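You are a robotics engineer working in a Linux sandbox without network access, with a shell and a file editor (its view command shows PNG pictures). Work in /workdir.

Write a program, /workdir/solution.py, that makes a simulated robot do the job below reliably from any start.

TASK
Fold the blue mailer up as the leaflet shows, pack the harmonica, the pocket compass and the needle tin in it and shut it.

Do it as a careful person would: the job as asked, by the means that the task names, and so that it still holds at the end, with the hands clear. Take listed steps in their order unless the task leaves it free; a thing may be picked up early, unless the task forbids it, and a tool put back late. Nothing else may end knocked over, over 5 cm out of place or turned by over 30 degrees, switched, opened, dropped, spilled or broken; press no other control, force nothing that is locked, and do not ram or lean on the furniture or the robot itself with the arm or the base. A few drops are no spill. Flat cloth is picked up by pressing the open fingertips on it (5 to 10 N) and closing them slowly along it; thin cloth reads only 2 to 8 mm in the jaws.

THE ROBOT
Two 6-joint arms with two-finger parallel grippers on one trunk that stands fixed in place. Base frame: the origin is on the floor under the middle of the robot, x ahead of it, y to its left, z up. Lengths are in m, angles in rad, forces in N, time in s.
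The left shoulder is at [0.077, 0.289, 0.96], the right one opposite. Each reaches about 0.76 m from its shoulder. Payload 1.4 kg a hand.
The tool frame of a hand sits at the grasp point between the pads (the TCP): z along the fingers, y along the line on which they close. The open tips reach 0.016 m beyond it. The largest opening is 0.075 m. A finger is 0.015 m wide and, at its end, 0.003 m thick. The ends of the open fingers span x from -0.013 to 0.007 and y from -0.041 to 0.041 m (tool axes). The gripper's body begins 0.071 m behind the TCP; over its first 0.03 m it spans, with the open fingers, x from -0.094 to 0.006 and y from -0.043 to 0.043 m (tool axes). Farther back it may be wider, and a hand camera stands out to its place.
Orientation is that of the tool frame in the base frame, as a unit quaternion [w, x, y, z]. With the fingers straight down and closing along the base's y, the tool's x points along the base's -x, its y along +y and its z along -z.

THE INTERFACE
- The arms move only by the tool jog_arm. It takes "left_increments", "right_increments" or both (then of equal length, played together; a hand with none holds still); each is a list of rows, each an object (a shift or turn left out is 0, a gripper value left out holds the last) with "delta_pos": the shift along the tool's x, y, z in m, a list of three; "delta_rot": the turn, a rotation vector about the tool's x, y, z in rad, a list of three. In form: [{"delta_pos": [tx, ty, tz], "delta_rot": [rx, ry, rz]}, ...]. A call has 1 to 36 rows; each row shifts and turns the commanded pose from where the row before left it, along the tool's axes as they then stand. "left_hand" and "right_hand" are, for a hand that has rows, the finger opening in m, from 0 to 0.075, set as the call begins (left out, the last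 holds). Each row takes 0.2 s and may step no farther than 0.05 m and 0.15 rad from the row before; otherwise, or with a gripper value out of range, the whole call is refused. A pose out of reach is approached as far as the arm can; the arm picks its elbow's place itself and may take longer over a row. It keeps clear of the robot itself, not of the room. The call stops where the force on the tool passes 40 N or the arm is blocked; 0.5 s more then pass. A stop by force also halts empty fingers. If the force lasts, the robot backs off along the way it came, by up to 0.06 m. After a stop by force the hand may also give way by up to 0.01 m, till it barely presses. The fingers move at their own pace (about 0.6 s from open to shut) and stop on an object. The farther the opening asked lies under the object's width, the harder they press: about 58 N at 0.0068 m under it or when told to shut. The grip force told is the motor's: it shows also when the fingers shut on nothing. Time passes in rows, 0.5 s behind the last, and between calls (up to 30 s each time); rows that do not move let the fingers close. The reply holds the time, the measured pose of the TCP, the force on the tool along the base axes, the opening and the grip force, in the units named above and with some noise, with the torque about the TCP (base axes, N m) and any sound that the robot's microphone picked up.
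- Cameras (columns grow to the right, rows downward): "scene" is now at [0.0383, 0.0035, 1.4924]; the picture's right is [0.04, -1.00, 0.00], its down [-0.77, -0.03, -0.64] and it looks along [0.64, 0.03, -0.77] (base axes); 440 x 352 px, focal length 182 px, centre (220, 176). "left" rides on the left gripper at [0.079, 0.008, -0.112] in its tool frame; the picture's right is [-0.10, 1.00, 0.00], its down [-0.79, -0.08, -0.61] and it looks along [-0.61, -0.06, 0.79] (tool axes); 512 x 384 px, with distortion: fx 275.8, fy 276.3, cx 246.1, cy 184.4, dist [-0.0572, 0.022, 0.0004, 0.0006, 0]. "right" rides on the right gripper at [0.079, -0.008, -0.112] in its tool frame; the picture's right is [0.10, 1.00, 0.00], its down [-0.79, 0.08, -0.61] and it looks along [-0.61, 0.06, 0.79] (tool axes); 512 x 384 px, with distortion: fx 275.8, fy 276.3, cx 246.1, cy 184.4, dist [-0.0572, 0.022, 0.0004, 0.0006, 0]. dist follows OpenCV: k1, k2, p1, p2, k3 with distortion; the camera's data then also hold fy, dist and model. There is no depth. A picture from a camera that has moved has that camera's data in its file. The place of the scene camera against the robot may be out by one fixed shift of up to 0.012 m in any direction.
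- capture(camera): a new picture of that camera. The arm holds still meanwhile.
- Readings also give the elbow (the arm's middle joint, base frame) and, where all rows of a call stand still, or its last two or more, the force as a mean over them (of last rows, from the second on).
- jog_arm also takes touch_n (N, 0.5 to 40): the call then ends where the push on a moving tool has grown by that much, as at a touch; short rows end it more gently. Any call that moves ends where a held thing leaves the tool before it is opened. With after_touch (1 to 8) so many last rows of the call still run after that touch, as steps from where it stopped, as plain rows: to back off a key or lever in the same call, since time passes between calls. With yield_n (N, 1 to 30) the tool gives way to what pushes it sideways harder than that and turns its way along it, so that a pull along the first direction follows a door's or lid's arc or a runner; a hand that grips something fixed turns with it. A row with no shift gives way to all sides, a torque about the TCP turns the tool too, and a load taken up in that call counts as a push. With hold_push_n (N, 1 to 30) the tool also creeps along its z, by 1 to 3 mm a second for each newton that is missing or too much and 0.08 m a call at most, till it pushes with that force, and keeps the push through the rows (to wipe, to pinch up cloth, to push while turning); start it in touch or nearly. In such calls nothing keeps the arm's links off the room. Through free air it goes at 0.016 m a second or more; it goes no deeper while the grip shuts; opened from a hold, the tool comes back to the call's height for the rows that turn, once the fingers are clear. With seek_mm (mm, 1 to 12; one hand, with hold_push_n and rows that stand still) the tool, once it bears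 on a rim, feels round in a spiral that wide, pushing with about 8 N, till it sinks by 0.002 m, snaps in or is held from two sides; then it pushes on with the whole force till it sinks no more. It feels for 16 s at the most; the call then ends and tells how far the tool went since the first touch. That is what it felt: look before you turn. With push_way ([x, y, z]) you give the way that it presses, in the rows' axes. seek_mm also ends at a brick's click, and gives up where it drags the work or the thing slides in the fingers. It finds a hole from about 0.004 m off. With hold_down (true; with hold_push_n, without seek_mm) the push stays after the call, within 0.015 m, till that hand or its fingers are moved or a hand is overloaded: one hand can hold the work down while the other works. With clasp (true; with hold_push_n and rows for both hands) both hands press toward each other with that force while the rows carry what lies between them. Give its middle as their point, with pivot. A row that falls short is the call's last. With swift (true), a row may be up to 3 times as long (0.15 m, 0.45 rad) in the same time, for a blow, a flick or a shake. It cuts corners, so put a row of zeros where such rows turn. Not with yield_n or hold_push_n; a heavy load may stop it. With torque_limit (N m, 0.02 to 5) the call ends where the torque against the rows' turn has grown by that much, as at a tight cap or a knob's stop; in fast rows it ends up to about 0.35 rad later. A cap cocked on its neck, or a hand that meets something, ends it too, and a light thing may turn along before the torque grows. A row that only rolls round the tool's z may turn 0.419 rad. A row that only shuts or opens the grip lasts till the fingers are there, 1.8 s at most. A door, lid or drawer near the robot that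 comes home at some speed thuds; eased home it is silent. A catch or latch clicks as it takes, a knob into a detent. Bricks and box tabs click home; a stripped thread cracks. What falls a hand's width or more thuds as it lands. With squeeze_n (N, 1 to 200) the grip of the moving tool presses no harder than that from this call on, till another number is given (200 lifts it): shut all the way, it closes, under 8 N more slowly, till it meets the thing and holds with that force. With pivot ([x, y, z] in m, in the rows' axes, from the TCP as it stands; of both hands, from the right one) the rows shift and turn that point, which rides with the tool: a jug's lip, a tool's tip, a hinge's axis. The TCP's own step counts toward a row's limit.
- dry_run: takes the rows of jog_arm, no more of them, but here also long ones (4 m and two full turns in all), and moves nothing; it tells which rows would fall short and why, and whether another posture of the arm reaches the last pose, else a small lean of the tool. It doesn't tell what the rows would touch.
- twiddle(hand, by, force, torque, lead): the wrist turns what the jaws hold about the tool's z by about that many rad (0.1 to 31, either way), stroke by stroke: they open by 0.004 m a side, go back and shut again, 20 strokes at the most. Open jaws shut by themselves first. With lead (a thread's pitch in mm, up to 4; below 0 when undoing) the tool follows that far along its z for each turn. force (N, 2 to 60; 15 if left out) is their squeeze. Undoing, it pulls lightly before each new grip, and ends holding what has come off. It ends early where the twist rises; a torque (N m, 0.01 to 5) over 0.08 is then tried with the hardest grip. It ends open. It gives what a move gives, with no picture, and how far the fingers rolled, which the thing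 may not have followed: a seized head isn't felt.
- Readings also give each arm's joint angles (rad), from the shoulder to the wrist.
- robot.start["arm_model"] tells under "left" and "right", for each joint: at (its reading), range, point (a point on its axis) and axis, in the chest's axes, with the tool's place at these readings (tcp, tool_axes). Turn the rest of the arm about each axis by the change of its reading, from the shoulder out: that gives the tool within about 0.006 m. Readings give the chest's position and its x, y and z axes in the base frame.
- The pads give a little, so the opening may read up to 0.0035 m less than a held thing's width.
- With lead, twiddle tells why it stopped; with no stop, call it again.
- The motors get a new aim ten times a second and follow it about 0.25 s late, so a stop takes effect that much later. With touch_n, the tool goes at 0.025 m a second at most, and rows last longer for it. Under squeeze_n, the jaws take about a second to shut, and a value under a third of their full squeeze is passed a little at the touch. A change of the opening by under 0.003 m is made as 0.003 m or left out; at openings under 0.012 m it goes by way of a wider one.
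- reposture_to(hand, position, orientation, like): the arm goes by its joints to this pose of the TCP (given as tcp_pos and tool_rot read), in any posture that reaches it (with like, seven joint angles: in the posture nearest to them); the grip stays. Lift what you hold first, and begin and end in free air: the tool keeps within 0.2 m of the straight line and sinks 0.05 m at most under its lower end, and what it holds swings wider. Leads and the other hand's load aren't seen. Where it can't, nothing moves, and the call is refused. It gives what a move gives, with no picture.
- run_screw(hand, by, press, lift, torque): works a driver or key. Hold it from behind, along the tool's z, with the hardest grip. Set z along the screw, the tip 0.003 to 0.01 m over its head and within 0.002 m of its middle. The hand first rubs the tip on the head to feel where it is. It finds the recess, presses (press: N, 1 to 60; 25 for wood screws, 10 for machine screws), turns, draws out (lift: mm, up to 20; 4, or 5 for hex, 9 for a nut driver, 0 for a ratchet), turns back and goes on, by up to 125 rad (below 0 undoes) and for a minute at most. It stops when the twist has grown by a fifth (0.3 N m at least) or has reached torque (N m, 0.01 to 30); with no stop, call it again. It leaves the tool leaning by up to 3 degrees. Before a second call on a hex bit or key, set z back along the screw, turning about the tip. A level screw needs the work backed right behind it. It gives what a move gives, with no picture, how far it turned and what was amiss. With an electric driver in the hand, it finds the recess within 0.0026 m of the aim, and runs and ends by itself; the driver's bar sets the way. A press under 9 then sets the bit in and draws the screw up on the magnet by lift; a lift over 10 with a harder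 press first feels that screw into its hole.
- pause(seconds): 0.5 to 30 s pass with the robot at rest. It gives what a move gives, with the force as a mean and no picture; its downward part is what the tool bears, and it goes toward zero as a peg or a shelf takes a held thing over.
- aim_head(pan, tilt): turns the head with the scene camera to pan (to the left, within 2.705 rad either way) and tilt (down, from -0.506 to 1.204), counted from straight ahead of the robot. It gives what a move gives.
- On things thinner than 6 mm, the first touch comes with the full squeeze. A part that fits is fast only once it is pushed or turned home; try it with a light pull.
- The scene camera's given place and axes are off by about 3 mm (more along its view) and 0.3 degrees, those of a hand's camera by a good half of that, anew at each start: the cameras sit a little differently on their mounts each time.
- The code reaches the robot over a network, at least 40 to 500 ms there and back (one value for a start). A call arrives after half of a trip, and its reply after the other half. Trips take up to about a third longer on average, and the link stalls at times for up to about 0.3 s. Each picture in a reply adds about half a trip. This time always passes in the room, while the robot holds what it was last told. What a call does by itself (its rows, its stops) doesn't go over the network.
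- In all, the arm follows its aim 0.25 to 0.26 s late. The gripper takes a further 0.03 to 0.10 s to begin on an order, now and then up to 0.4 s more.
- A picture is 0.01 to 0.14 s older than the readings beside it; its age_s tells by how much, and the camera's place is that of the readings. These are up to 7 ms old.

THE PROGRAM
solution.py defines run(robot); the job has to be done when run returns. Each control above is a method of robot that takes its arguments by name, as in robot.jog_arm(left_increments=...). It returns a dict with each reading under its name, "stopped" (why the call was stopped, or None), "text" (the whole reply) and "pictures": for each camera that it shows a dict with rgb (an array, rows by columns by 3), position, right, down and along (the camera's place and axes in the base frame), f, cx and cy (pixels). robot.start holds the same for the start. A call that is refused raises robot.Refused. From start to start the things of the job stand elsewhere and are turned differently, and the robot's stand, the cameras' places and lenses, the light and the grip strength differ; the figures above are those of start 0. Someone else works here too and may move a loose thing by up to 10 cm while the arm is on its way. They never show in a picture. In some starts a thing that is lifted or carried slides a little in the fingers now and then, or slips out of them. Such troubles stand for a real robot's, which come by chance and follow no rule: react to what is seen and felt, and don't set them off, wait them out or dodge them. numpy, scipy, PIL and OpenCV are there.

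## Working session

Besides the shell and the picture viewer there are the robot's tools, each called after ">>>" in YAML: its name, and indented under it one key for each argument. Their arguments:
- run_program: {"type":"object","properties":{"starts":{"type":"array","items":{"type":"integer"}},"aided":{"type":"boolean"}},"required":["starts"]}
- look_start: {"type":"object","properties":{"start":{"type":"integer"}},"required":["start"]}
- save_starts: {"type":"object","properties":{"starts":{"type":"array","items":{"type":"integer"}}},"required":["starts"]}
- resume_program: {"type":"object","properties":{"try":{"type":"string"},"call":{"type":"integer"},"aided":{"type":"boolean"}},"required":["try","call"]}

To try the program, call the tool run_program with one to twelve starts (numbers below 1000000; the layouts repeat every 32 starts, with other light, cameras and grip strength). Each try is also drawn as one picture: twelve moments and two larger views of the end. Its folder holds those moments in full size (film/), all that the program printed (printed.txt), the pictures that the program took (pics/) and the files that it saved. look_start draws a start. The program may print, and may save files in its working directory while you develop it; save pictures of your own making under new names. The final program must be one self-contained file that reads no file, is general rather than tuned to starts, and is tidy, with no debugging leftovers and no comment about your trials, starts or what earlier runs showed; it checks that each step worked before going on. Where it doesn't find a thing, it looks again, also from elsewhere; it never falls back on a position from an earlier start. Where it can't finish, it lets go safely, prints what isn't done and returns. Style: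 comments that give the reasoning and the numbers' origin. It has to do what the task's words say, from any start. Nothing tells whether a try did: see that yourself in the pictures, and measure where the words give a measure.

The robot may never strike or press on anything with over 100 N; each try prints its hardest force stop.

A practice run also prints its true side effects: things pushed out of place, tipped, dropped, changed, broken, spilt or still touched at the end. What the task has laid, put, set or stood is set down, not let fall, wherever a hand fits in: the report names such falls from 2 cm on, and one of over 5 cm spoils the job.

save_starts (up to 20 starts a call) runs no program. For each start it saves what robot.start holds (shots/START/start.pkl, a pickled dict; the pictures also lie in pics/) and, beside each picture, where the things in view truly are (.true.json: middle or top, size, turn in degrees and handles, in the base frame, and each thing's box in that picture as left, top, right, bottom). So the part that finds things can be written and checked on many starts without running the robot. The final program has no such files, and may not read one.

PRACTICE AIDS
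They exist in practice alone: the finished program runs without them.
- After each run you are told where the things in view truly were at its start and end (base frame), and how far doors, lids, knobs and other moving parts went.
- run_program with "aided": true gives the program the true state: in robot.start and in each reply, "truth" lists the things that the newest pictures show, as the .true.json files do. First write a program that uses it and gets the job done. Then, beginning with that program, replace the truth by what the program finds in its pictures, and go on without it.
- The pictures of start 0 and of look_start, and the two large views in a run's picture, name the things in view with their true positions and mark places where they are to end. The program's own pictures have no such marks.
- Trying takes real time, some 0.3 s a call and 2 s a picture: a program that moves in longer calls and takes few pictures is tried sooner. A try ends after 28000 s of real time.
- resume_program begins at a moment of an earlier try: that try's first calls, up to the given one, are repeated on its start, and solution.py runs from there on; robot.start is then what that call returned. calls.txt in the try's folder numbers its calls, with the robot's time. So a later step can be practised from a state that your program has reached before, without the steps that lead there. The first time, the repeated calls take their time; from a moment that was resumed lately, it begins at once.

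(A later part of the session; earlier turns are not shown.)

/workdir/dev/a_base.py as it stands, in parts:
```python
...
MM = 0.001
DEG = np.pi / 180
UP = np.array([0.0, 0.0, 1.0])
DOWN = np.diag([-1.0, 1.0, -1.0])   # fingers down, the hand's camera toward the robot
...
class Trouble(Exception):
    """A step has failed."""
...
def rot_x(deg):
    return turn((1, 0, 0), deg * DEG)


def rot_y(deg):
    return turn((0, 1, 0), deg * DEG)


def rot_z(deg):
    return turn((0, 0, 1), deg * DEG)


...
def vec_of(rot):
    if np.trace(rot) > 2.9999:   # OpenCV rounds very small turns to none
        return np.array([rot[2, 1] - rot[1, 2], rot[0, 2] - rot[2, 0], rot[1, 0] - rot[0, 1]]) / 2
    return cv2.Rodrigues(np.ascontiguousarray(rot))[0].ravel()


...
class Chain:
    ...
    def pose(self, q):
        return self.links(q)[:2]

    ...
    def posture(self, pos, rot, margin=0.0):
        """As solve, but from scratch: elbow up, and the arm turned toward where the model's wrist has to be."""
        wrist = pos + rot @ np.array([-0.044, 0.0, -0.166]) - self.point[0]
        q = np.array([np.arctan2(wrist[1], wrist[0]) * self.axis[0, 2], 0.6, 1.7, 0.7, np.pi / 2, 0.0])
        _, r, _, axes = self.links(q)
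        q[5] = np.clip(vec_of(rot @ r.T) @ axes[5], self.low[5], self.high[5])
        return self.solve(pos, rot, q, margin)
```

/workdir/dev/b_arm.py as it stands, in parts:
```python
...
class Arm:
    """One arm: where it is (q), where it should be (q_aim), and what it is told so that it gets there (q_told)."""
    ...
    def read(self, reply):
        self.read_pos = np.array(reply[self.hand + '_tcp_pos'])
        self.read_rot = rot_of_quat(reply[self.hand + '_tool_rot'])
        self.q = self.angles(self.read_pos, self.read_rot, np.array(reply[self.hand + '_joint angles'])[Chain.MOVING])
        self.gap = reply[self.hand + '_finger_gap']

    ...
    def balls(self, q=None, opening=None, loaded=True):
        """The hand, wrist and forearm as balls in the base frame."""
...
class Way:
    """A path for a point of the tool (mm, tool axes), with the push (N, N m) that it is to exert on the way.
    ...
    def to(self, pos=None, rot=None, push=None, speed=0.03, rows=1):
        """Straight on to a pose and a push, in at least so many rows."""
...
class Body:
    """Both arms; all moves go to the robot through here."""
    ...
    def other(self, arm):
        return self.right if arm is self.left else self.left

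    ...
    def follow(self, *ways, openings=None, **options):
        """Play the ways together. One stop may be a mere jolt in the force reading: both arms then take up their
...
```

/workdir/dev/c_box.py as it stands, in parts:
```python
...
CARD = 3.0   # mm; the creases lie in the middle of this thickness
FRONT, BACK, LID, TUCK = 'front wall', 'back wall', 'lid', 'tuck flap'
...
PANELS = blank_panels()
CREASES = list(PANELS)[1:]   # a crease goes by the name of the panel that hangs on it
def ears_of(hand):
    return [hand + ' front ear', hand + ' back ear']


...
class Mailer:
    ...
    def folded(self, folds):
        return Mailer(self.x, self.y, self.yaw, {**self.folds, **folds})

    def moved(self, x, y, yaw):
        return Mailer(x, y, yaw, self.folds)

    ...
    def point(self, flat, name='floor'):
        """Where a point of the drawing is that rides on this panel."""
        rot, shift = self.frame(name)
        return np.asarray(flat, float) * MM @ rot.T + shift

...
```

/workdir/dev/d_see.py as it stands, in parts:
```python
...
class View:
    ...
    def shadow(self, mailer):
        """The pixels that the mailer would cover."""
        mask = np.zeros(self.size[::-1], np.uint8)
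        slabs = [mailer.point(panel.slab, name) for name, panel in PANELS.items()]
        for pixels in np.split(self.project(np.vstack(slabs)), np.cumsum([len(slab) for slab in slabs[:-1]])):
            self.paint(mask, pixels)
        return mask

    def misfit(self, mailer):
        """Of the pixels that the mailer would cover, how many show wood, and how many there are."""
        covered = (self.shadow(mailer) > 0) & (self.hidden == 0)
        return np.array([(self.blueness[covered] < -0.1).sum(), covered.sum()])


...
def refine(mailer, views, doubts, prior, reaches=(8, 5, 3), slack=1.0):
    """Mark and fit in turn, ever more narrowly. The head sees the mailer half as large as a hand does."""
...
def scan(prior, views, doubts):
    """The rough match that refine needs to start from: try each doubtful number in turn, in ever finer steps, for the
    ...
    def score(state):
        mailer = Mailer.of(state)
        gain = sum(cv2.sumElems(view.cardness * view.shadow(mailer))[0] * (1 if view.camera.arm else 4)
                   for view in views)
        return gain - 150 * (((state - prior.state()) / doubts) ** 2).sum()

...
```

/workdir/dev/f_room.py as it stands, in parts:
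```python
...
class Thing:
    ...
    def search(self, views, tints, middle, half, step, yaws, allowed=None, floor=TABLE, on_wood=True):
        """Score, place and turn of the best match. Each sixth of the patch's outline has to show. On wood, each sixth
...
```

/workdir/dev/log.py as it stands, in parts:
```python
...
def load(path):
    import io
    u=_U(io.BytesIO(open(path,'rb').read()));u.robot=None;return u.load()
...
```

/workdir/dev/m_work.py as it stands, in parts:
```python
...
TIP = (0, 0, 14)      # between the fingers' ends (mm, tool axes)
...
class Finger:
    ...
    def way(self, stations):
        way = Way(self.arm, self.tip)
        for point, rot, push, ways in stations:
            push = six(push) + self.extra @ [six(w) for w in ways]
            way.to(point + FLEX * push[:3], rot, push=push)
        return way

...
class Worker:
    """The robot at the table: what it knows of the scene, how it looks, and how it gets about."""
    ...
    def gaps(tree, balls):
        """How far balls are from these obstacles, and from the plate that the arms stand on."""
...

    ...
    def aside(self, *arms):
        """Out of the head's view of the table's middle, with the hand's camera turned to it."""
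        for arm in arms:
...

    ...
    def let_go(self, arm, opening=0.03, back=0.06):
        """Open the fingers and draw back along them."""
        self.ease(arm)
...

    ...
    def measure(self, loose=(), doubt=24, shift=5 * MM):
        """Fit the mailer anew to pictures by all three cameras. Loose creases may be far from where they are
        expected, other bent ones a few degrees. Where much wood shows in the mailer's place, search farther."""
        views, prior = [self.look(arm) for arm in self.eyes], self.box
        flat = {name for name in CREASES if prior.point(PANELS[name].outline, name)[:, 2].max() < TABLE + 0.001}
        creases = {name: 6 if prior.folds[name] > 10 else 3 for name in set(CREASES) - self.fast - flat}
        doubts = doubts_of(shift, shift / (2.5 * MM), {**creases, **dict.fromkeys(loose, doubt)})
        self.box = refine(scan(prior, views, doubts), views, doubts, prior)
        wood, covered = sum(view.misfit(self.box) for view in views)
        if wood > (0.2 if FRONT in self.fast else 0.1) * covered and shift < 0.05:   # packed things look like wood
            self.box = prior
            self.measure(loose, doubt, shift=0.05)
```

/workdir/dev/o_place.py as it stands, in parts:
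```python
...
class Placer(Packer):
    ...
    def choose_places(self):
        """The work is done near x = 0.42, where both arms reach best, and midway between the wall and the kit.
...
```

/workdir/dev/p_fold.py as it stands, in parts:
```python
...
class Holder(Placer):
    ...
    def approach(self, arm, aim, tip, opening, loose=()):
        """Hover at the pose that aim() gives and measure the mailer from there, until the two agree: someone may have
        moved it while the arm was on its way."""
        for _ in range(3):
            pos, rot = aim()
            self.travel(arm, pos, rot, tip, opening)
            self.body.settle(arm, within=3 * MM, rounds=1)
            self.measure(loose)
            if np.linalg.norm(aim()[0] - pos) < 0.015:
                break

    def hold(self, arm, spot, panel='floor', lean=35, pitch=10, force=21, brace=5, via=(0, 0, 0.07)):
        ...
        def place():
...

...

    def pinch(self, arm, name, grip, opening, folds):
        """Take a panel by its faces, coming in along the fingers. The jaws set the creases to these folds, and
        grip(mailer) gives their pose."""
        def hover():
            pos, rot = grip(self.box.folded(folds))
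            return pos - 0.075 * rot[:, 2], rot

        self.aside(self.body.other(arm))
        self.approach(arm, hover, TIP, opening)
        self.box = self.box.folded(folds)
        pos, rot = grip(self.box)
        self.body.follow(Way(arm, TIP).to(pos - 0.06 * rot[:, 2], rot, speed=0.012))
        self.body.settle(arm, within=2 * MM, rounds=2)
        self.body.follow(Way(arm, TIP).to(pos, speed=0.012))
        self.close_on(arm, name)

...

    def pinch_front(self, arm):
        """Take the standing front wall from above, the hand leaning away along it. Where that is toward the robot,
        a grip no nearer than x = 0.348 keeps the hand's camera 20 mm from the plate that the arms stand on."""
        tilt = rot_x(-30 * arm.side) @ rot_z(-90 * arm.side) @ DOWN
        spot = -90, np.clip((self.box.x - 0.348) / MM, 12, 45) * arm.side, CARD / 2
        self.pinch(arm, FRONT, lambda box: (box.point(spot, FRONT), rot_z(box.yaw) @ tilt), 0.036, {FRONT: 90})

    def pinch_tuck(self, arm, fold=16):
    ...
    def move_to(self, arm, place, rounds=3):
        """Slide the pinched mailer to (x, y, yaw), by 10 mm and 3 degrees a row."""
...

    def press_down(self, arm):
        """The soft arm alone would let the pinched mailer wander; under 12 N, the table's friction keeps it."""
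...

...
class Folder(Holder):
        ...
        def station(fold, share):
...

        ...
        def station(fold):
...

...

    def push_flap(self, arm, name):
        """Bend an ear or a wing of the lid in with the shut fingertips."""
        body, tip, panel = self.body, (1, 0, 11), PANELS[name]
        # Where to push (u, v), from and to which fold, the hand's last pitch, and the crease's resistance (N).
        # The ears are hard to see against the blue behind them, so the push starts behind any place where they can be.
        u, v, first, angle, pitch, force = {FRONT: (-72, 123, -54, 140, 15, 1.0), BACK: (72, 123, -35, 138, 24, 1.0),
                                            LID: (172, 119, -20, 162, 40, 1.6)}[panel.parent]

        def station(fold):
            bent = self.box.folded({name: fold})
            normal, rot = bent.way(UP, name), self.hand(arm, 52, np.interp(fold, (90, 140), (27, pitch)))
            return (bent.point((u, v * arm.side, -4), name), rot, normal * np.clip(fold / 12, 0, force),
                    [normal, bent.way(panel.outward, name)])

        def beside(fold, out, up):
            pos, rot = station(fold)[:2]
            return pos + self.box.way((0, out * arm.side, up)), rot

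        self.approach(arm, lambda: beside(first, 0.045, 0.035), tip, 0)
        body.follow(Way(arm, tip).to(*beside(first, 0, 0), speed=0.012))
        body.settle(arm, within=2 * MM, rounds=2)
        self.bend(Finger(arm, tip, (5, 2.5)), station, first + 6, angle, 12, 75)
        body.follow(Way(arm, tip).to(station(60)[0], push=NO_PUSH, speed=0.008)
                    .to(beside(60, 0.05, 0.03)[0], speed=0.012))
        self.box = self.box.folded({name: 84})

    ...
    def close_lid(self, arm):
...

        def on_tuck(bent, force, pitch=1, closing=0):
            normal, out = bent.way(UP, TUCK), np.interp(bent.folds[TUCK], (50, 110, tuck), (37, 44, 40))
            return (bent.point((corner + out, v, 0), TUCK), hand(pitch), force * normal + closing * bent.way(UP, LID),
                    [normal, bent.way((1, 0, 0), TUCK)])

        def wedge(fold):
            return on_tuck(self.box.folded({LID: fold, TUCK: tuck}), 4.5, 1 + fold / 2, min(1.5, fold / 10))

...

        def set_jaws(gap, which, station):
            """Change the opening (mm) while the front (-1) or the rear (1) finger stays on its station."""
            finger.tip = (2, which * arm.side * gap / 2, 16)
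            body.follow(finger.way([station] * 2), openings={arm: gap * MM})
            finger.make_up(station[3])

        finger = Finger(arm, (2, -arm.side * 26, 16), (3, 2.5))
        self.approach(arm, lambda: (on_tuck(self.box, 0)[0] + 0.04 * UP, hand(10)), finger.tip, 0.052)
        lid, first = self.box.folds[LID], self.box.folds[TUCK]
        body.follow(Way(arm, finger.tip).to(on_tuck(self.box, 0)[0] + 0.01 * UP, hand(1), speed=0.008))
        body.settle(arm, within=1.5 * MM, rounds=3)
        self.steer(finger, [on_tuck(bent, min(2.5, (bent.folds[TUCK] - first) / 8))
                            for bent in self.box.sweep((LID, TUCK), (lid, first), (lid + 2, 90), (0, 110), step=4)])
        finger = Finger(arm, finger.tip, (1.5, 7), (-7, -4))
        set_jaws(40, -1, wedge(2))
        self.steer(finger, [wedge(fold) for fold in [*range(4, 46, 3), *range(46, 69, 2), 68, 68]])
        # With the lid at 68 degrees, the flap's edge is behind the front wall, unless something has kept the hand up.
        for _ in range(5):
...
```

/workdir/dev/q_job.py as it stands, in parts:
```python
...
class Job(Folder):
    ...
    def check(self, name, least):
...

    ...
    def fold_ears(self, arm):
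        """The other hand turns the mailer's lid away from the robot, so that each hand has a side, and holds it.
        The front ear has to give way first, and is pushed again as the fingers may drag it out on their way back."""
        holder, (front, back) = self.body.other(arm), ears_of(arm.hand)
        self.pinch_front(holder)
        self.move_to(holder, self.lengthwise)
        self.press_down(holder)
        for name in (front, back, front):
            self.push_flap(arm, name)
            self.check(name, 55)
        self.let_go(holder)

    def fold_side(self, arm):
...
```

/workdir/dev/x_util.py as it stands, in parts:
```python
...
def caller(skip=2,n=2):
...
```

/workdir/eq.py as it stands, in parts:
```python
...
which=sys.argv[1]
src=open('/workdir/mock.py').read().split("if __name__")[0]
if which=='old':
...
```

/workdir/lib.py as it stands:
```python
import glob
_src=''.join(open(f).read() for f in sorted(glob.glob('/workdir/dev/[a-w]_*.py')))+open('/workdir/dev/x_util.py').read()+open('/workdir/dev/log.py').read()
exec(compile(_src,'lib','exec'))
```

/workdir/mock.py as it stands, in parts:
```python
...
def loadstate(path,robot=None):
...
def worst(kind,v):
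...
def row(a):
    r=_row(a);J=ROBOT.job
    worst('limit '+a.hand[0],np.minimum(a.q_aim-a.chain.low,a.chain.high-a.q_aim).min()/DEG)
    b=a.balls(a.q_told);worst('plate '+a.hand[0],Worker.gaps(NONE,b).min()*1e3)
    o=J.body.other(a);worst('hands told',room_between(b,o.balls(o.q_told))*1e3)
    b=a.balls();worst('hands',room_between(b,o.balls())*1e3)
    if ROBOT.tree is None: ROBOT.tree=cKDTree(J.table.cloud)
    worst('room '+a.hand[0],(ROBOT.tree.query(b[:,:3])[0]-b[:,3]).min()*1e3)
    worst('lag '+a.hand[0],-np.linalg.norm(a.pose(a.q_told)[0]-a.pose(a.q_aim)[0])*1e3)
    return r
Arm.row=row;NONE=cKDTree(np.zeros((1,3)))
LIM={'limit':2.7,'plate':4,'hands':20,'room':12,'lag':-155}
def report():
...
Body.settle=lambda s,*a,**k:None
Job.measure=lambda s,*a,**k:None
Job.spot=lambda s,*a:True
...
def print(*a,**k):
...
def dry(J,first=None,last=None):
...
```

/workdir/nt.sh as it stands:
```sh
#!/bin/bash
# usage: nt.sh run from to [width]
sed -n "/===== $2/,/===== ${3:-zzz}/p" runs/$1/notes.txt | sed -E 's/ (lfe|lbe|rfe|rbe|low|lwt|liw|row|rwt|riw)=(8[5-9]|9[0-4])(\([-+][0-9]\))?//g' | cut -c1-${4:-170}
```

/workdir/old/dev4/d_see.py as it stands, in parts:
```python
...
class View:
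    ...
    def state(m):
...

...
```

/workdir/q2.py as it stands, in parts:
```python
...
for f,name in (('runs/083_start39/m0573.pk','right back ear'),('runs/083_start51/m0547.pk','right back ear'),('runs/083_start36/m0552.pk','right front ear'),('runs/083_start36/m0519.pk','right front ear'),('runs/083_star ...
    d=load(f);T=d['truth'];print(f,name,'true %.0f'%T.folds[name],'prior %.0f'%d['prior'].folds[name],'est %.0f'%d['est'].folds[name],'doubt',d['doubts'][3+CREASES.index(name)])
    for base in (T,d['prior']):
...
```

View /workdir/v/a.png

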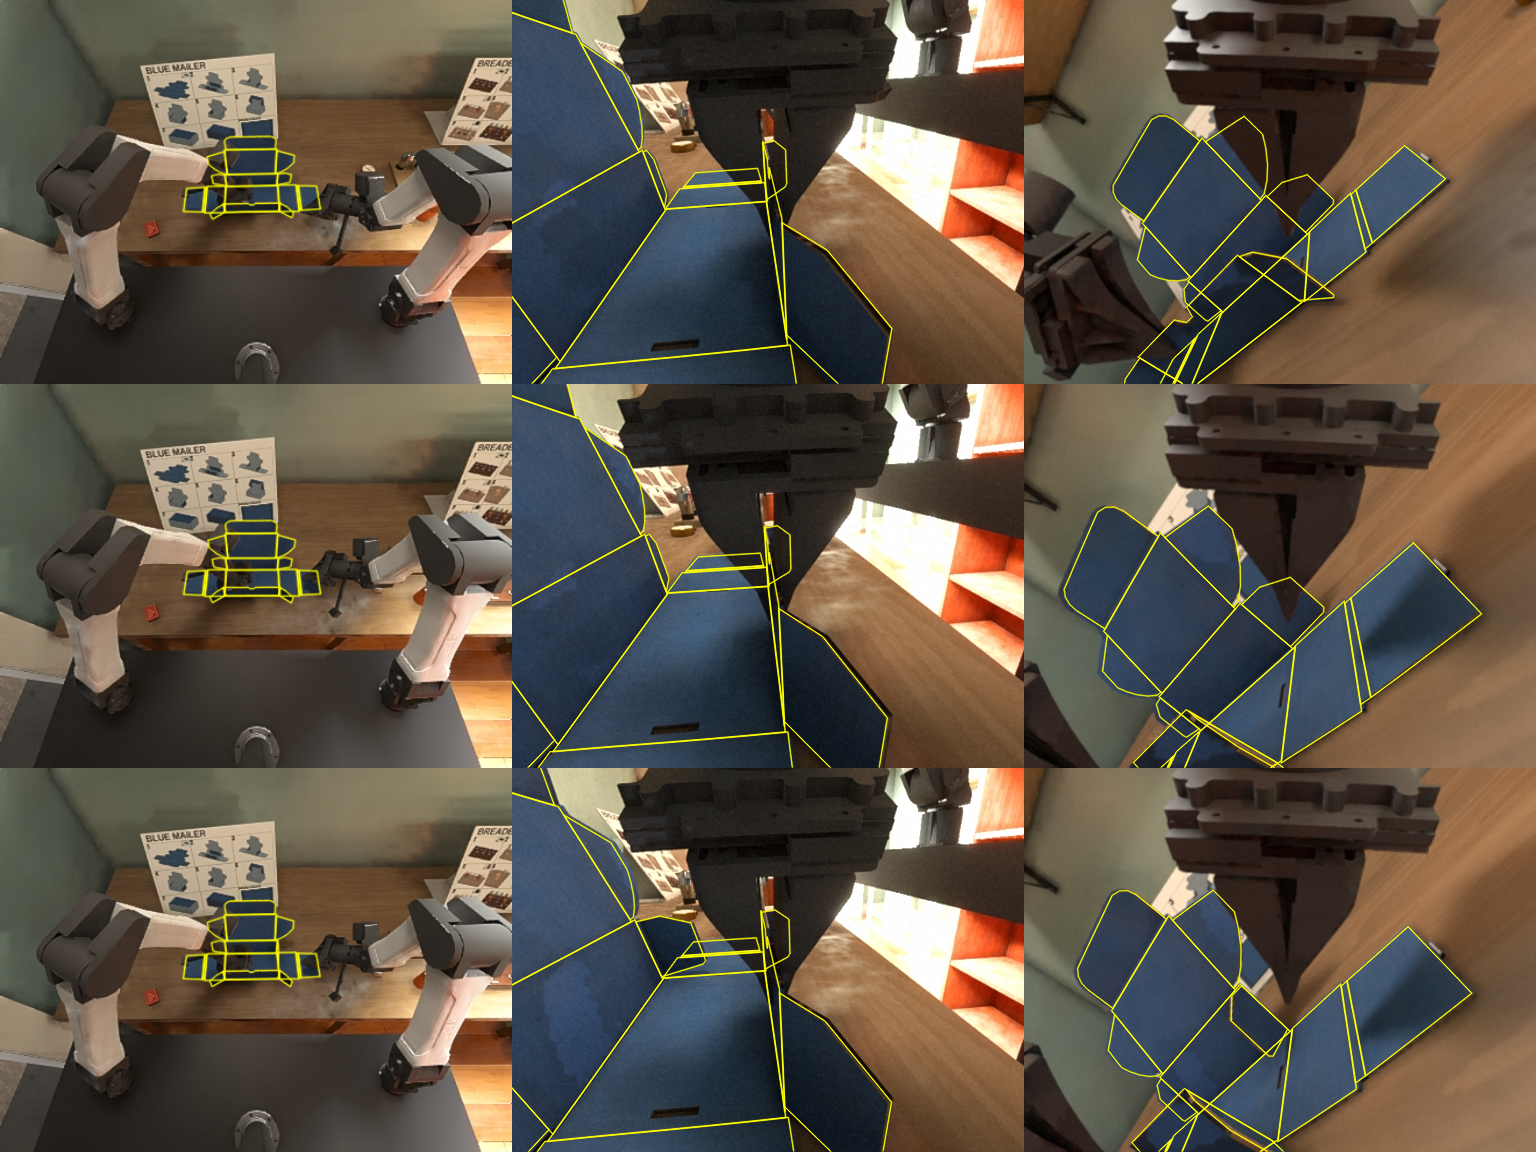

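```bash
cd /workdir; ./nt.sh 086_start80 tuck zzz 200 | head -24; ./nt.sh 086_start64 shut zzz 200 | head -12; cat > a2.py <<'EOF'
exec(open('mock.py').read().split("if __name__")[0])
np.set_printoptions(precision=1,suppress=True,linewidth=200)
for p in sorted(glob.glob('runs/08[56]*/state_tuck.txt')):
    J=loadstate(p);arm=J.left;out=[]
    for dx in (0,):
      for lid in (-6,-10):
        for pitch in (1,5,10):
            # largest x at which the first pose is reached with 1.5 deg margin
            best=None
            for x in np.arange(0.38,0.50,0.002):
                box=J.box.moved(x,J.box.y,J.box.yaw).folded({LID:lid,TUCK:48})
                rot=rot_z(box.yaw) @ rot_y(-pitch) @ rot_x(-20) @ rot_z(-90) @ DOWN
                pos=box.point((PANELS[TUCK].hinge[0]+37,8,0),TUCK)+0.01*UP
                q,miss=arm.chain.posture(pos-rot@np.array((2,-26,16))*MM,rot)
                if miss<2*MM: best=x;qq=q
            out.append('%.0f'%(best*1e3) if best else '--')
    print(p[5:18],'box %.0f %.0f %.1f'%(J.box.x*1e3,J.box.y*1e3,J.box.yaw),'lid %.0f'%J.box.folds[LID],out,(qq-arm.chain.low)/DEG,(arm.chain.high-qq)/DEG)
EOF
python3 a2.py
```

```text
1199 ===== tuck
1205 M pinch<pinch_tuck err 4 -3 -1.0 (prior 2 -3 -0.2) fw=90 bw=90 l=-9(+5) tf=18(-3) llw=92(+8) rlw=102 misfit 0.15
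1215    pinch tuck flap left 2.2
1223 M back_up<fold_tuck err 0 -2 0.1 (prior -8 -1 0.0) fw=90 bw=90 l=-7(+5) tf=15 llw=92(+9) rlw=102(-12) misfit 0.04
1237 M fold_tuck<insist err 1 -3 1.3 (prior 2 2 1.1) fw=90 bw=90 l=-8 tf=50 llw=92(+6) rlw=102(+3) misfit 0.07
1237 == checkpoint tuck t None
1237 ===== shut
1243 M back_up<shut err 0 -3 0.7 (prior 1 -3 1.3) fw=90 bw=90 l=-8 tf=50 llw=92(+6) rlw=102(+3) misfit 0.03
1253 M close_lid<shut err 4 -2 0.1 (prior 0 -3 0.7) fw=90 bw=90 l=-8 tf=50(-4) llw=92(+5) rlw=102(+4) misfit 0.09
1253 1253 trouble: Trouble('the left hand cannot reach [0.5 0.1 1. ]') @ posture:258<to:335<close_lid:2107<shut:2276
1262 M insist err 1 -1 0.2 (prior 4 -1 0.1) fw=90 bw=90 l=-7 tf=50 llw=92(+8) rlw=101(+3) misfit 0.12
1268 M back_up<shut err 0 -2 0.2 (prior 1 -1 0.2) fw=90 bw=90 l=-7 tf=50 llw=92(+11) rlw=101 misfit 0.03
1279 M close_lid<shut err 4 -1 0.3 (prior 0 -2 0.2) fw=90 bw=90 l=-7(+3) tf=50(-7) llw=92(+13) rlw=101(+4) misfit 0.09
1279 1279 trouble: Trouble('the left hand cannot reach [0.5 0.1 1. ]') @ posture:258<to:335<close_lid:2107<shut:2276
1288 M insist err 2 -1 -0.1 (prior 5 -1 0.3) fw=90 bw=90 l=-7 tf=50 llw=92(+7) rlw=101(+4) misfit 0.13
1294 M back_up<shut err 0 -2 -0.0 (prior 2 -1 -0.1) fw=90 bw=90 l=-7 tf=50 llw=92(+8) rlw=101 misfit 0.03
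1305 M close_lid<shut err 3 -1 0.1 (prior 0 -2 -0.0) fw=90 bw=90 l=-7(+3) tf=50(-6) llw=92(+7) rlw=101(+3) misfit 0.10
1305 1305 trouble: Trouble('the left hand cannot reach [0.5 0.1 0.9]') @ posture:258<to:335<close_lid:2107<shut:2276
1314 M insist err 2 -1 -0.3 (prior 3 -1 0.1) fw=90 bw=90 l=-7 tf=50(+3) llw=92(+7) rlw=101(+3) misfit 0.13
1319 M back_up<shut err 1 -2 -0.1 (prior 2 -1 -0.3) fw=90 bw=90 l=-7 tf=50 llw=92(+8) rlw=101 misfit 0.03
1330 M close_lid<shut err 3 -2 -0.4 (prior 1 -2 -0.1) fw=90 bw=90 l=-7(+3) tf=50(-4) llw=92(+8) rlw=101 misfit 0.09
1330 1330 trouble: Trouble('the left hand cannot reach [0.5 0.1 0.9]') @ posture:258<to:335<close_lid:2107<shut:2276
1336 TROUBLE gave up shut: Trouble('the left hand cannot reach [0.5 0.1 0.9]') @ steps:2475
1257 ===== shut
1263 M back_up<shut err 2 -1 -0.3 (prior 2 -1 -0.3) fw=90 bw=90 l=-7 tf=51(+3) llw=103 rlw=101 misfit 0.02
1274 M close_lid<shut err 3 -1 -1.0 (prior 2 -1 -0.3) fw=90 bw=90 l=-7 tf=51 llw=103 rlw=101 misfit 0.08
1274 1274 trouble: Trouble('the left hand cannot reach [0.5 0.  0.9]') @ posture:258<to:335<close_lid:2107<shut:2276
1283 M insist err 3 1 0.3 (prior 5 -1 -1.0) fw=90 bw=90 l=-6 tf=51(+4) llw=103(+4) rlw=101 misfit 0.09
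1289 M back_up<shut err 2 -1 0.2 (prior 3 1 0.3) fw=90 bw=90 l=-6 tf=51(+3) llw=103(+4) rlw=101 misfit 0.01
1300 M close_lid<shut err 3 -1 -0.4 (prior 2 -1 0.2) fw=90 bw=90 l=-6 tf=51 llw=103 rlw=101 misfit 0.08
1343 M check<shut err 2 0 0.2 (prior 8 -3 -0.4) fw=89 bw=91 l=92(+5) tf=88(-6) llw=102 rlw=101 misfit 0.01
1349 M hold<press_lid err 3 0 0.3 (prior 2 0 0.2) fw=89 bw=91 l=92 tf=88(-5) llw=102 rlw=101 misfit 0.04
1360 M check<shut err 3 -2 0.2 (prior 3 0 0.3) fw=89 bw=91 l=92(+6) tf=88(-6) llw=102 rlw=101 misfit 0.01
1360 == checkpoint shut t None
085_start122/ box 409 36 -1.3 lid -8 ['420', '440', '468', '412', '432', '458'] [177.8 149.7  12.  173.5  76.4  57.6] [143.2  56.3 161.    2.5  99.6 178.4]
085_start95/s box 402 47 -0.7 lid -4 ['428', '448', '476', '418', '440', '466'] [175.3 150.6  10.8 174.8  75.   53.9] [145.7  55.4 162.2   1.2 101.  182.1]
086_start64/s box 421 41 -2.3 lid -7 ['418', '438', '466', '408', '428', '456'] [176.6 150.2  11.2 173.7  76.   53.3] [144.4  55.8 161.8   2.3 100.  182.7]
086_start66/s box 422 48 -0.3 lid -6 ['422', '444', '472', '412', '434', '462'] [174.8 150.   11.8 175.   74.1  55.7] [146.2  56.  161.2   1.  101.9 180.3]
086_start67/s box 425 49 -0.3 lid -3 ['442', '464', '488', '432', '454', '478'] [173.9 150.1  11.6 171.8  72.5  55.8] [147.1  55.9 161.4   4.2 103.5 180.2]
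086_start69/s box 425 50 -1.4 lid 0 ['436', '458', '482', '426', '448', '472'] [174.6 149.9  11.4 171.8  72.5  51.5] [146.4  56.1 161.6   4.2 103.5 184.5]
086_start70/s box 420 44 -0.3 lid -3 ['434', '452', '480', '424', '444', '470'] [175.2 149.8  12.1 172.   74.2  56.9] [145.8  56.2 160.9   4.  101.8 179.1]
086_start72/s box 418 49 -0.9 lid -5 ['428', '450', '476', '420', '440', '468'] [174.5 150.1  11.8 173.7  73.1  52.3] [146.5  55.9 161.2   2.3 102.9 183.7]
086_start76/s box 422 48 -1.0 lid 0 ['420', '440', '468', '410', '430', '458'] [175.4 149.8  12.  174.6  76.2  55.6] [145.6  56.2 161.    1.4  99.8 180.4]
086_start77/s box 424 50 -1.8 lid -2 ['434', '454', '480', '426', '444', '472'] [175.8 150.   11.7 171.8  74.2  51. ] [145.2  56.  161.3   4.2 101.8 185. ]
086_start79/s box 417 48 -0.8 lid 2 ['420', '442', '470', '410', '432', '460'] [175.4 149.9  11.8 175.7  75.5  54.2] [145.6  56.1 161.2   0.3 100.5 181.8]
086_start80/s box 427 44 0.3 lid -8 ['416', '438', '464', '406', '430', '454'] [175.9 146.   20.2 172.9  74.2  54.8] [145.1  60.  152.8   3.1 101.8 181.2]
```

```bash
cd /workdir; cat > a3.py <<'EOF'
exec(open('mock.py').read().split("if __name__")[0])
import re,os
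rows=[]
for d in sorted(glob.glob('runs/08[56]*'))+['runs/084_start90']:
    txt=open(d+'/notes.txt').read()
    for hand in ('right','left'):
        m=re.search(r'===== %s_ears(.*?)(== checkpoint|$)'%hand,txt,re.S)
        if not m: continue
        for n,who in re.findall(r'^(\d+) M (push_flap|check)<',m.group(1),re.M):
            f='%s/m%04d.pk'%(d,int(n))
            try: D=load(f)
            except Exception as e: continue
            name=hand+' front ear';M=D['est'];T=D['truth'].folds[name]
            def g(a): return np.array([cv2.sumElems(v.cardness*v.shadow(M.folded({name:a})))[0]*(1 if v.camera.arm else 4) for v in D['views']])
            base=g(84);G=np.array([g(a)-base for a in (-60,-45,-30,-15)])
            rows.append((who,T,G,d[5:],n,hand))
import pickle;pickle.dump(rows,open('/tmp/rows.pk','wb'))
for who in ('push_flap','check'):
    for lo,hi in ((-90,-25),(-25,-5),(40,120)):
        R=[r for r in rows if r[0]==who and lo<=r[1]<hi]
        if not R: continue
        a=np.array([r[2].sum(1).max() for r in R]);h=np.array([r[2][:,0].max() for r in R])
        print(who,lo,hi,len(R),'all',np.percentile(a,(0,10,50,90,100)).round(),'head',np.percentile(h,(0,10,50,90,100)).round())
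EOF
time python3 a3.py
```

```text
push_flap -90 -25 6 all [-56. -49. -27.  -3.  -3.] head [-9. -6.  3. 51. 60.]
push_flap -25 -5 26 all [-104.  -90.  -49.  -23.   -5.] head [-68. -59. -40. -28. -10.]
push_flap 40 120 59 all [-181. -102.  -60.  -40.  -20.] head [-88. -62. -48. -32. -20.]
check -90 -25 3 all [-145. -131.  -75.  -11.    5.] head [-17. -16. -11.   2.   5.]
check 40 120 87 all [-267. -208. -132.  -46.  -27.] head [-88. -68. -48. -28. -24.]
real	0m5.238s
user	0m5.187s
sys	0m0.127s
```

```bash
cd /workdir; cat > a4.py <<'EOF'
exec(open('mock.py').read().split("if __name__")[0])
import re,os
for d in sorted(glob.glob('runs/08[56]*')):
    txt=open(d+'/notes.txt').read()
    for step,hand in (('right','left'),('left','right')):
        m=re.search(r'===== %s_ears(.*?)(== checkpoint|$)'%step,txt,re.S)
        if not m: continue
        for n in re.findall(r'^(\d+) M pinch<',m.group(1),re.M)[:1]:
            D=load('%s/m%04d.pk'%(d,int(n)))
            name=hand+' front ear';M=D['est'];T=D['truth'].folds[name];out=[]
            def g(a): return sum(cv2.sumElems(v.cardness*v.shadow(M.folded({name:a})))[0]*(1 if v.camera.arm else 4) for v in D['views'])
            for doubt in (45,70):
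                prior=D['prior'].folded({name:84});doubts=D['doubts'].copy();doubts[3+CREASES.index(name)]=doubt
                for v in D['views']: v.slack=np.zeros(6);v.place()
                E=refine(scan(prior,D['views'],doubts),D['views'],doubts,prior);out.append(round(E.folds[name]))
            print(d[5:],hand,'true %.0f'%T,out,[round(g(a)-g(84)) for a in (-60,-45,-30,-15,0,20,50)])
EOF
time python3 a4.py
```

```text
085_start122 left true -14 [101, -14] [-2726, -1445, -273, 695, 173, 0, 0]
085_start122 right true 85 [16, 26] [-5059, -4638, -3438, -1969, -399, -1, 0]
085_start95 left true -15 [84, -15] [-3025, -1768, -377, 865, 188, 2, 0]
085_start95 right true 85 [84, 84] [-5983, -5036, -3545, -1822, -287, -2, 0]
086_start64 left true -13 [84, -13] [-3285, -2142, -653, 827, 140, 2, 0]
086_start64 right true 86 [7, 0] [-5447, -4774, -3422, -1788, -163, -1, 0]
086_start65 left true -14 [-13, -13] [-3312, -2159, -576, 1061, 223, 2, 0]
086_start65 right true 87 [21, 24] [-5705, -5160, -3859, -2190, -503, -1, 0]
086_start66 left true -7 [-5, 84] [-4004, -3217, -1770, -97, 603, 2, 0]
086_start66 right true 87 [24, 46] [-5821, -4995, -3675, -2134, -715, -2, 0]
086_start67 left true -10 [-10, -10] [-3533, -2467, -939, 574, 329, 2, 0]
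086_start67 right true 87 [84, 84] [-5886, -4951, -3474, -1788, -242, 0, 0]
086_start69 left true -12 [-11, -12] [-3263, -2133, -623, 904, 431, 2, 0]
086_start69 right true 86 [17, 84] [-5279, -4625, -3396, -1912, -434, 0, 0]
086_start70 left true -12 [-12, -12] [-3352, -2243, -636, 919, 276, 1, 0]
086_start70 right true 86 [30, 92] [-5705, -4706, -3227, -1665, -306, -2, 0]
086_start72 left true -33 [84, -33] [-1767, -397, 1031, 798, 28, 2, 0]
086_start72 right true -41 [84, -40] [1490, 3128, 3059, 1257, 67, 1, 0]
086_start75 left true -14 [-14, -14] [-3234, -2099, -390, 1324, 293, 1, 0]
086_start75 right true 87 [84, 84] [-5596, -5027, -3690, -2052, -319, -1, 0]
086_start76 left true -13 [-12, -12] [-3175, -2168, -469, 1232, 453, 2, 0]
086_start76 right true 86 [71, 66] [-5623, -4745, -3310, -1702, -258, 0, 0]
086_start77 left true -13 [-13, -13] [-3178, -2021, -505, 1057, 302, 2, 0]
086_start77 right true 86 [27, 2] [-5660, -4972, -3584, -1896, -270, -1, 0]
086_start79 left true -12 [-10, -10] [-3460, -2665, -1122, 600, 354, 2, 0]
086_start79 right true 86 [28, 24] [-5867, -5040, -3619, -2071, -571, -2, 0]
086_start80 left true -8 [-8, 84] [-3690, -2819, -1334, 240, 473, 0, 0]
086_start80 right true 85 [10, 4] [-5581, -4827, -3506, -1993, -556, -3, 0]
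real	0m29.137s
user	0m28.815s
sys	0m0.075s
```

```bash
cd /workdir; mkdir -p old/dev12; cp dev/*.py old/dev12/; cat > ed1.py <<'EOF'
import re
def sub(path,old,new):
    s=open(path).read();assert s.count(old)==1,(path,old,s.count(old));open(path,'w').write(s.replace(old,new))
# cover
sub('dev/d_see.py','''    def misfit(self, mailer):''','''    def cover(self, mailer):
        """How much more card than wood the mailer would cover, in a hand camera's pixels; the head's count fourfold."""
        return cv2.sumElems(self.cardness * self.shadow(mailer))[0] * (1 if self.camera.arm else 4)

    def misfit(self, mailer):''')
sub('dev/d_see.py','''        gain = sum(cv2.sumElems(view.cardness * view.shadow(mailer))[0] * (1 if view.camera.arm else 4)
                   for view in views)
        return gain - 150 * (((state - prior.state()) / doubts) ** 2).sum()''','''        return sum(view.cover(mailer) for view in views) - 150 * (((state - prior.state()) / doubts) ** 2).sum()''')
sub('dev/m_work.py','''        expected, other bent ones a few degrees. Where much wood shows in the mailer's place, search farther."""''','''        expected, other bent ones a few degrees. Where much wood shows in the mailer's place, search farther.
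        Returns the views."""''')
sub('dev/m_work.py','''            self.measure(loose, doubt, shift=0.05)
''','''            return self.measure(loose, doubt, shift=0.05)
        return views
''')
sub('dev/p_fold.py','''        moved it while the arm was on its way."""
        for _ in range(3):''','''        moved it while the arm was on its way. Returns the last views."""
        for _ in range(3):''')
sub('dev/p_fold.py','''            self.measure(loose)
            if np.linalg.norm(aim()[0] - pos) < 0.015:
                break
''','''            views = self.measure(loose)
            if np.linalg.norm(aim()[0] - pos) < 0.015:
                break
        return views
''')
sub('dev/p_fold.py','''    def pinch(self, arm, name, grip, opening, folds):
        """Take a panel by its faces, coming in along the fingers. The jaws set the creases to these folds, and
        grip(mailer) gives their pose."""
        def hover():
            pos, rot = grip(self.box.folded(folds))
            return pos - 0.075 * rot[:, 2], rot

        self.aside(self.body.other(arm))
        self.approach(arm, hover, TIP, opening)
        self.box = self.box.folded(folds)
''','''    def hover(self, arm, grip, opening, folds):
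        """Look at the mailer from 75 mm before a grip, with the other hand out of the way. Returns the views."""
        def aim():
            pos, rot = grip(self.box.folded(folds))
            return pos - 0.075 * rot[:, 2], rot

        self.aside(self.body.other(arm))
        return self.approach(arm, aim, TIP, opening)

    def pinch(self, arm, name, grip, opening, folds):
        """Take a panel by its faces, coming in along the fingers. The jaws set the creases to these folds, and
        grip(mailer) gives their pose."""
        self.hover(arm, grip, opening, folds)
        self.box = self.box.folded(folds)
''')
sub('dev/p_fold.py','''    def pinch_front(self, arm):
        """Take the standing front wall from above, the hand leaning away along it. Where that is toward the robot,
        a grip no nearer than x = 0.348 keeps the hand's camera 20 mm from the plate that the arms stand on."""
        tilt = rot_x(-30 * arm.side) @ rot_z(-90 * arm.side) @ DOWN
        spot = -90, np.clip((self.box.x - 0.348) / MM, 12, 45) * arm.side, CARD / 2
        self.pinch(arm, FRONT, lambda box: (box.point(spot, FRONT), rot_z(box.yaw) @ tilt), 0.036, {FRONT: 90})
''','''    def front_grip(self, arm):
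        """The grip on the standing front wall: from above, the hand leaning away along it. Where that is toward the
        robot, a grip no nearer than x = 0.348 keeps the hand's camera 20 mm from the plate that the arms stand on."""
        tilt = rot_x(-30 * arm.side) @ rot_z(-90 * arm.side) @ DOWN
        spot = -90, np.clip((self.box.x - 0.348) / MM, 12, 45) * arm.side, CARD / 2
        return lambda box: (box.point(spot, FRONT), rot_z(box.yaw) @ tilt), 0.036, {FRONT: 90}
''')
sub('dev/p_fold.py','''    def push_flap(self, arm, name):
        """Bend an ear or a wing of the lid in with the shut fingertips."""''','''    def push_flap(self, arm, name, behind=0.0):
        """Bend an ear or a wing of the lid in with the shut fingertips. They pass its edge so much farther behind."""''')
sub('dev/p_fold.py','''        def beside(fold, out, up):
            pos, rot = station(fold)[:2]
            return pos + self.box.way((0, out * arm.side, up)), rot

        self.approach(arm, lambda: beside(first, 0.045, 0.035), tip, 0)
        body.follow(Way(arm, tip).to(*beside(first, 0, 0), speed=0.012))
''','''        def beside(fold, out, up, back=0.0):
            pos, rot = station(fold)[:2]
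            return pos + self.box.way((0, out * arm.side, up)) - back * self.box.way(UP, panel.parent), rot

        self.approach(arm, lambda: beside(first, 0.045, 0.035, behind), tip, 0)
        body.follow(Way(arm, tip).to(*beside(first, 0, 0, behind), speed=0.012))
''')
sub('dev/p_fold.py','''        def on_tuck(bent, force, pitch=1, closing=0):
            normal, out = bent.way(UP, TUCK), np.interp(bent.folds[TUCK], (50, 110, tuck), (37, 44, 40))
''','''        def on_tuck(bent, force, pitch=0, closing=0):
            normal, out = bent.way(UP, TUCK), np.interp(bent.folds[TUCK], (50, 110, tuck), (37, 44, 40))
            pitch += np.interp(bent.folds[TUCK], (60, 100), (9, 1))   # high up, the wrist can't stand the hand upright
''')
sub('dev/p_fold.py','''4.5, 1 + fold / 2, min''','''4.5, fold / 2, min''')
sub('dev/p_fold.py','''0.04 * UP, hand(10)), finger.tip, 0.052)''','''0.04 * UP, hand(15)), finger.tip, 0.052)''')
sub('dev/p_fold.py','''.to(on_tuck(self.box, 0)[0] + 0.01 * UP, hand(1), speed=0.008))''','''.to(on_tuck(self.box, 0)[0] + 0.01 * UP, hand(9), speed=0.008))''')
sub('dev/q_job.py','''        """The other hand turns the mailer's lid away from the robot, so that each hand has a side, and holds it.
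        The front ear has to give way first, and is pushed again as the fingers may drag it out on their way back."""
        holder, (front, back) = self.body.other(arm), ears_of(arm.hand)
        self.pinch_front(holder)
        self.move_to(holder, self.lengthwise)
        self.press_down(holder)
        for name in (front, back, front):
            self.push_flap(arm, name)
            self.check(name, 55)
        self.let_go(holder)
''','''        """The other hand turns the mailer's lid away from the robot, so that each hand has a side, and holds it out
        at x = 0.45: with the fingers before the front wall, their camera is 0.25 m nearer, close to the arms' plate.
        The front ear has to give way first, and is pushed again as the fingers may drag it out on their way back."""
        holder, (front, back), (x, y, yaw) = self.body.other(arm), ears_of(arm.hand), self.lengthwise
        self.pinch(holder, FRONT, *self.front_grip(holder))
        self.move_to(holder, (x, y, yaw), rounds=0)
        self.move_to(holder, (max(x, 0.45), y, yaw))
        self.press_down(holder)
        behind = 0.02 if self.again else 0.012   # 12 mm get round an ear that is bent back by 20 degrees more
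        self.push_flap(arm, front, behind)
        self.push_flap(arm, back, behind)
        self.check(back, 55)
        self.push_flap(arm, front)
        self.move_to(holder, (x, y, yaw))
        self.let_go(holder)
        self.check_front_ear(arm)

    def check_front_ear(self, arm):
        """Once in, a front ear has only card behind it and can't be measured. But where it has stayed out, the hand
        over the front wall sees some 500 px or more of it against the wood."""
        name, views = arm.hand + ' front ear', self.hover(arm, *self.front_grip(arm))
        cover = {fold: sum(view.cover(self.box.folded({name: fold})) for view in views)
                 for fold in (84, *range(-75, 0, 5))}
        if max(cover.values()) > cover[84] + 250:
            self.box = self.box.folded({name: max(cover, key=cover.get)})
            raise Trouble('the %s has stayed out' % name)
''')
EOF
python3 ed1.py; sed -i "s/J.measure=lambda/J.measure=lambda/" mock.py
python3 - <<'EOF'
s=open('/workdir/mock.py').read()
s=s.replace("Job.measure=lambda s,*a,**k:None","Job.measure=lambda s,*a,**k:[]")
s=s.replace("b=a.balls(a.q_told);worst('plate '+a.hand[0],Worker.gaps(NONE,b).min()*1e3)","c=a.chain;a.chain=a.nominal;b=a.balls(a.q_told);a.chain=c;worst('plate '+a.hand[0],Worker.gaps(NONE,b).min()*1e3);b=a.balls(a.q_told)")
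s=s.replace("LIM={'limit':2.7,'plate':4,","LIM={'limit':2.7,'plate':14,")
open('/workdir/mock.py','w').write(s)
EOF
cat lay.txt | head -3; wc -l lay.txt; ls runs/08[56]*/state_take_stock.txt | wc -l
(ls runs/08[56]*/state_take_stock.txt; cat lay.txt) | xargs -P2 -n1 python3 mock.py > mock_all.txt 2>&1; grep -c '####' mock_all.txt; grep TROUBLE mock_all.txt | cut -c1-200; grep '  !' mock_all.txt | awk '{k=$2" "$3" "$NF; v=$(NF-1); n[k]++; if(!(k in m)||v<m[k])m[k]=v} END{for(k in n)print n[k],m[k],k}' | sort -k3,4 -k2,2n
```

```text
runs/076_start32/state_lay_out.txt
runs/076_start33/state_lay_out.txt
runs/078_start34/state_lay_out.txt
28 lay.txt
14
42
7 -163 lag r hold<start_flap
29 -18 plate l travel<hover
18 -8 plate l pinch<fold_ears
10 -3 plate l take<pick
9 -3 plate l travel<pick
3 1 plate l hold<fold_front
2 9 plate l unhold<fold_front
1 14 plate l travel<hold
2 10 plate r take<pick
2 10 plate r travel<pick
5 6 room l take<pick
2 8 room l travel<pick
1 11 room l travel<lay
2 6 room r take<pick
1 12 room r lay<put_away
```

```bash
cd /workdir; grep -B6 -E 'plate l -[0-9]+ travel<hover' mock_all.txt | grep -E '####|travel<hover|pinch<fold' | paste -sd' ' | sed 's/#### /\n/g' | cut -c1-150 | head -34; cat > a5.py <<'EOF'
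exec(open('mock.py').read().split("if __name__")[0])
np.set_printoptions(precision=3,suppress=True,linewidth=200)
_r2=Arm.row;W={}
def row2(a):
    r=_r2(a);who=caller(2,3)
    c=a.chain;a.chain=a.nominal;b=a.balls(a.q_told);a.chain=c;g=Worker.gaps(NONE,b)
    if g.min()<W.get(who,(0.008,))[0]: W[who]=(g.min(),g.argmin(),len(b),b[g.argmin()],J.box.yaw,np.sort(g)[:4])
    return r
Arm.row=row2
for p in sys.argv[1:]:
    J=loadstate(p);W.clear();J.choose_places() if J.done==1 else 0;dry(J)
    for k,v in W.items(): print('>',p[5:16],k,*v)
EOF
python3 a5.py runs/085_start95/state_take_stock.txt runs/086_start72/state_take_stock.txt runs/086_start79/state_take_stock.txt | grep '^>' | cut -c1-200
```

```text
runs/085_start95/state_take_stock.txt      ! plate l -12 travel<hover      ! plate l -6 pinch<fold_ears 
runs/085_start122/state_take_stock.txt      ! plate l -18 travel<hover      ! plate l 9 travel<hover 
runs/086_start72/state_take_stock.txt      ! plate l 9 travel<hover 
runs/086_start75/state_take_stock.txt      ! plate l -1 travel<hover      ! plate l 10 pinch<fold_ears 
runs/083_start36/state_lay_out.txt      ! plate l -5 travel<hover      ! plate l 3 pinch<fold_ears 
runs/078_start37/state_lay_out.txt      ! plate l 12 travel<hover 
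runs/076_start38/state_lay_out.txt      ! plate l -3 travel<hover      ! plate l 2 travel<hover      ! plate l 10 pinch<fold_ears 
runs/078_start41/state_lay_out.txt      ! plate l -16 travel<hover      ! plate l -8 pinch<fold_ears 
runs/083_start42/state_lay_out.txt      ! plate l 8 travel<hover 
runs/083_start43/state_lay_out.txt      ! plate l -4 travel<hover 
runs/083_start51/state_lay_out.txt      ! plate l 3 travel<hover      ! plate l 11 pinch<fold_ears 
runs/078_start52/state_lay_out.txt      ! plate l -1 travel<hover 
runs/078_start56/state_lay_out.txt      ! plate l 13 travel<hover 
runs/078_start57/state_lay_out.txt 
runs/083_start58/state_lay_out.txt      ! plate l -14 travel<hover
> 085_start95 hold<fold_front<<module> 0.0027930711253441806 44 49 [0.179 0.037 0.811 0.023] 90.0 [0.003 0.046 0.066 0.085]
> 085_start95 travel<hover<pinch -0.012420288068496745 44 49 [ 0.164 -0.049  0.92   0.023] 90.0 [-0.012  0.029  0.048  0.067]
> 085_start95 pinch<fold_ears<<module> -0.006324561594184548 44 49 [ 0.17  -0.04   0.911  0.023] 90.0 [-0.006  0.035  0.053  0.071]
```

```bash
cd /workdir; (cat dev/a_base.py dev/b_arm.py; cat <<'EOF'

def run(robot):
    body=Body(robot);arm=body.left
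    cam=np.array([89,9,-125])*MM
    rots={'pinch':rot_z(90)@rot_x(-30)@rot_z(-90)@DOWN,'ear':rot_x(-52)@rot_y(-27)@DOWN,'down':DOWN,'hold':rot_x(4)@rot_y(-24)@DOWN}
    for name,y in (('pinch',-0.045),('ear',0.16),('ear',0.22),('down',0.2),('hold',0.04)):
        rot=rots[name]
        for z in (0.80,0.84,0.88,0.90,0.92,0.94,0.96):
            p0,r0=arm.told
            xs=[0.30]+list(np.arange(0.205,0.12,-0.0025))[:34]
            rows=[]
            for x in xs:
                p=np.array([x,y,z])-rot@cam
                rows.append({'delta_pos':(r0.T@(p-p0)).tolist(),'delta_rot':vec_of(r0.T@rot).tolist()});p0,r0=p,rot
            try: t=robot.dry_run(left_increments=rows)['text']
            except robot.Refused as e: t='REF %s'%e
            m=re.search(r'row (\d+)[^;]*;[^;)]*',t)
            print(name,y,z,'%.4f'%xs[int(m.group(1))-1] if m else '',(m.group(0) if m else t)[:110])
EOF
) > solution.py; python3 -m py_compile solution.py
```

```text
(no output)
```

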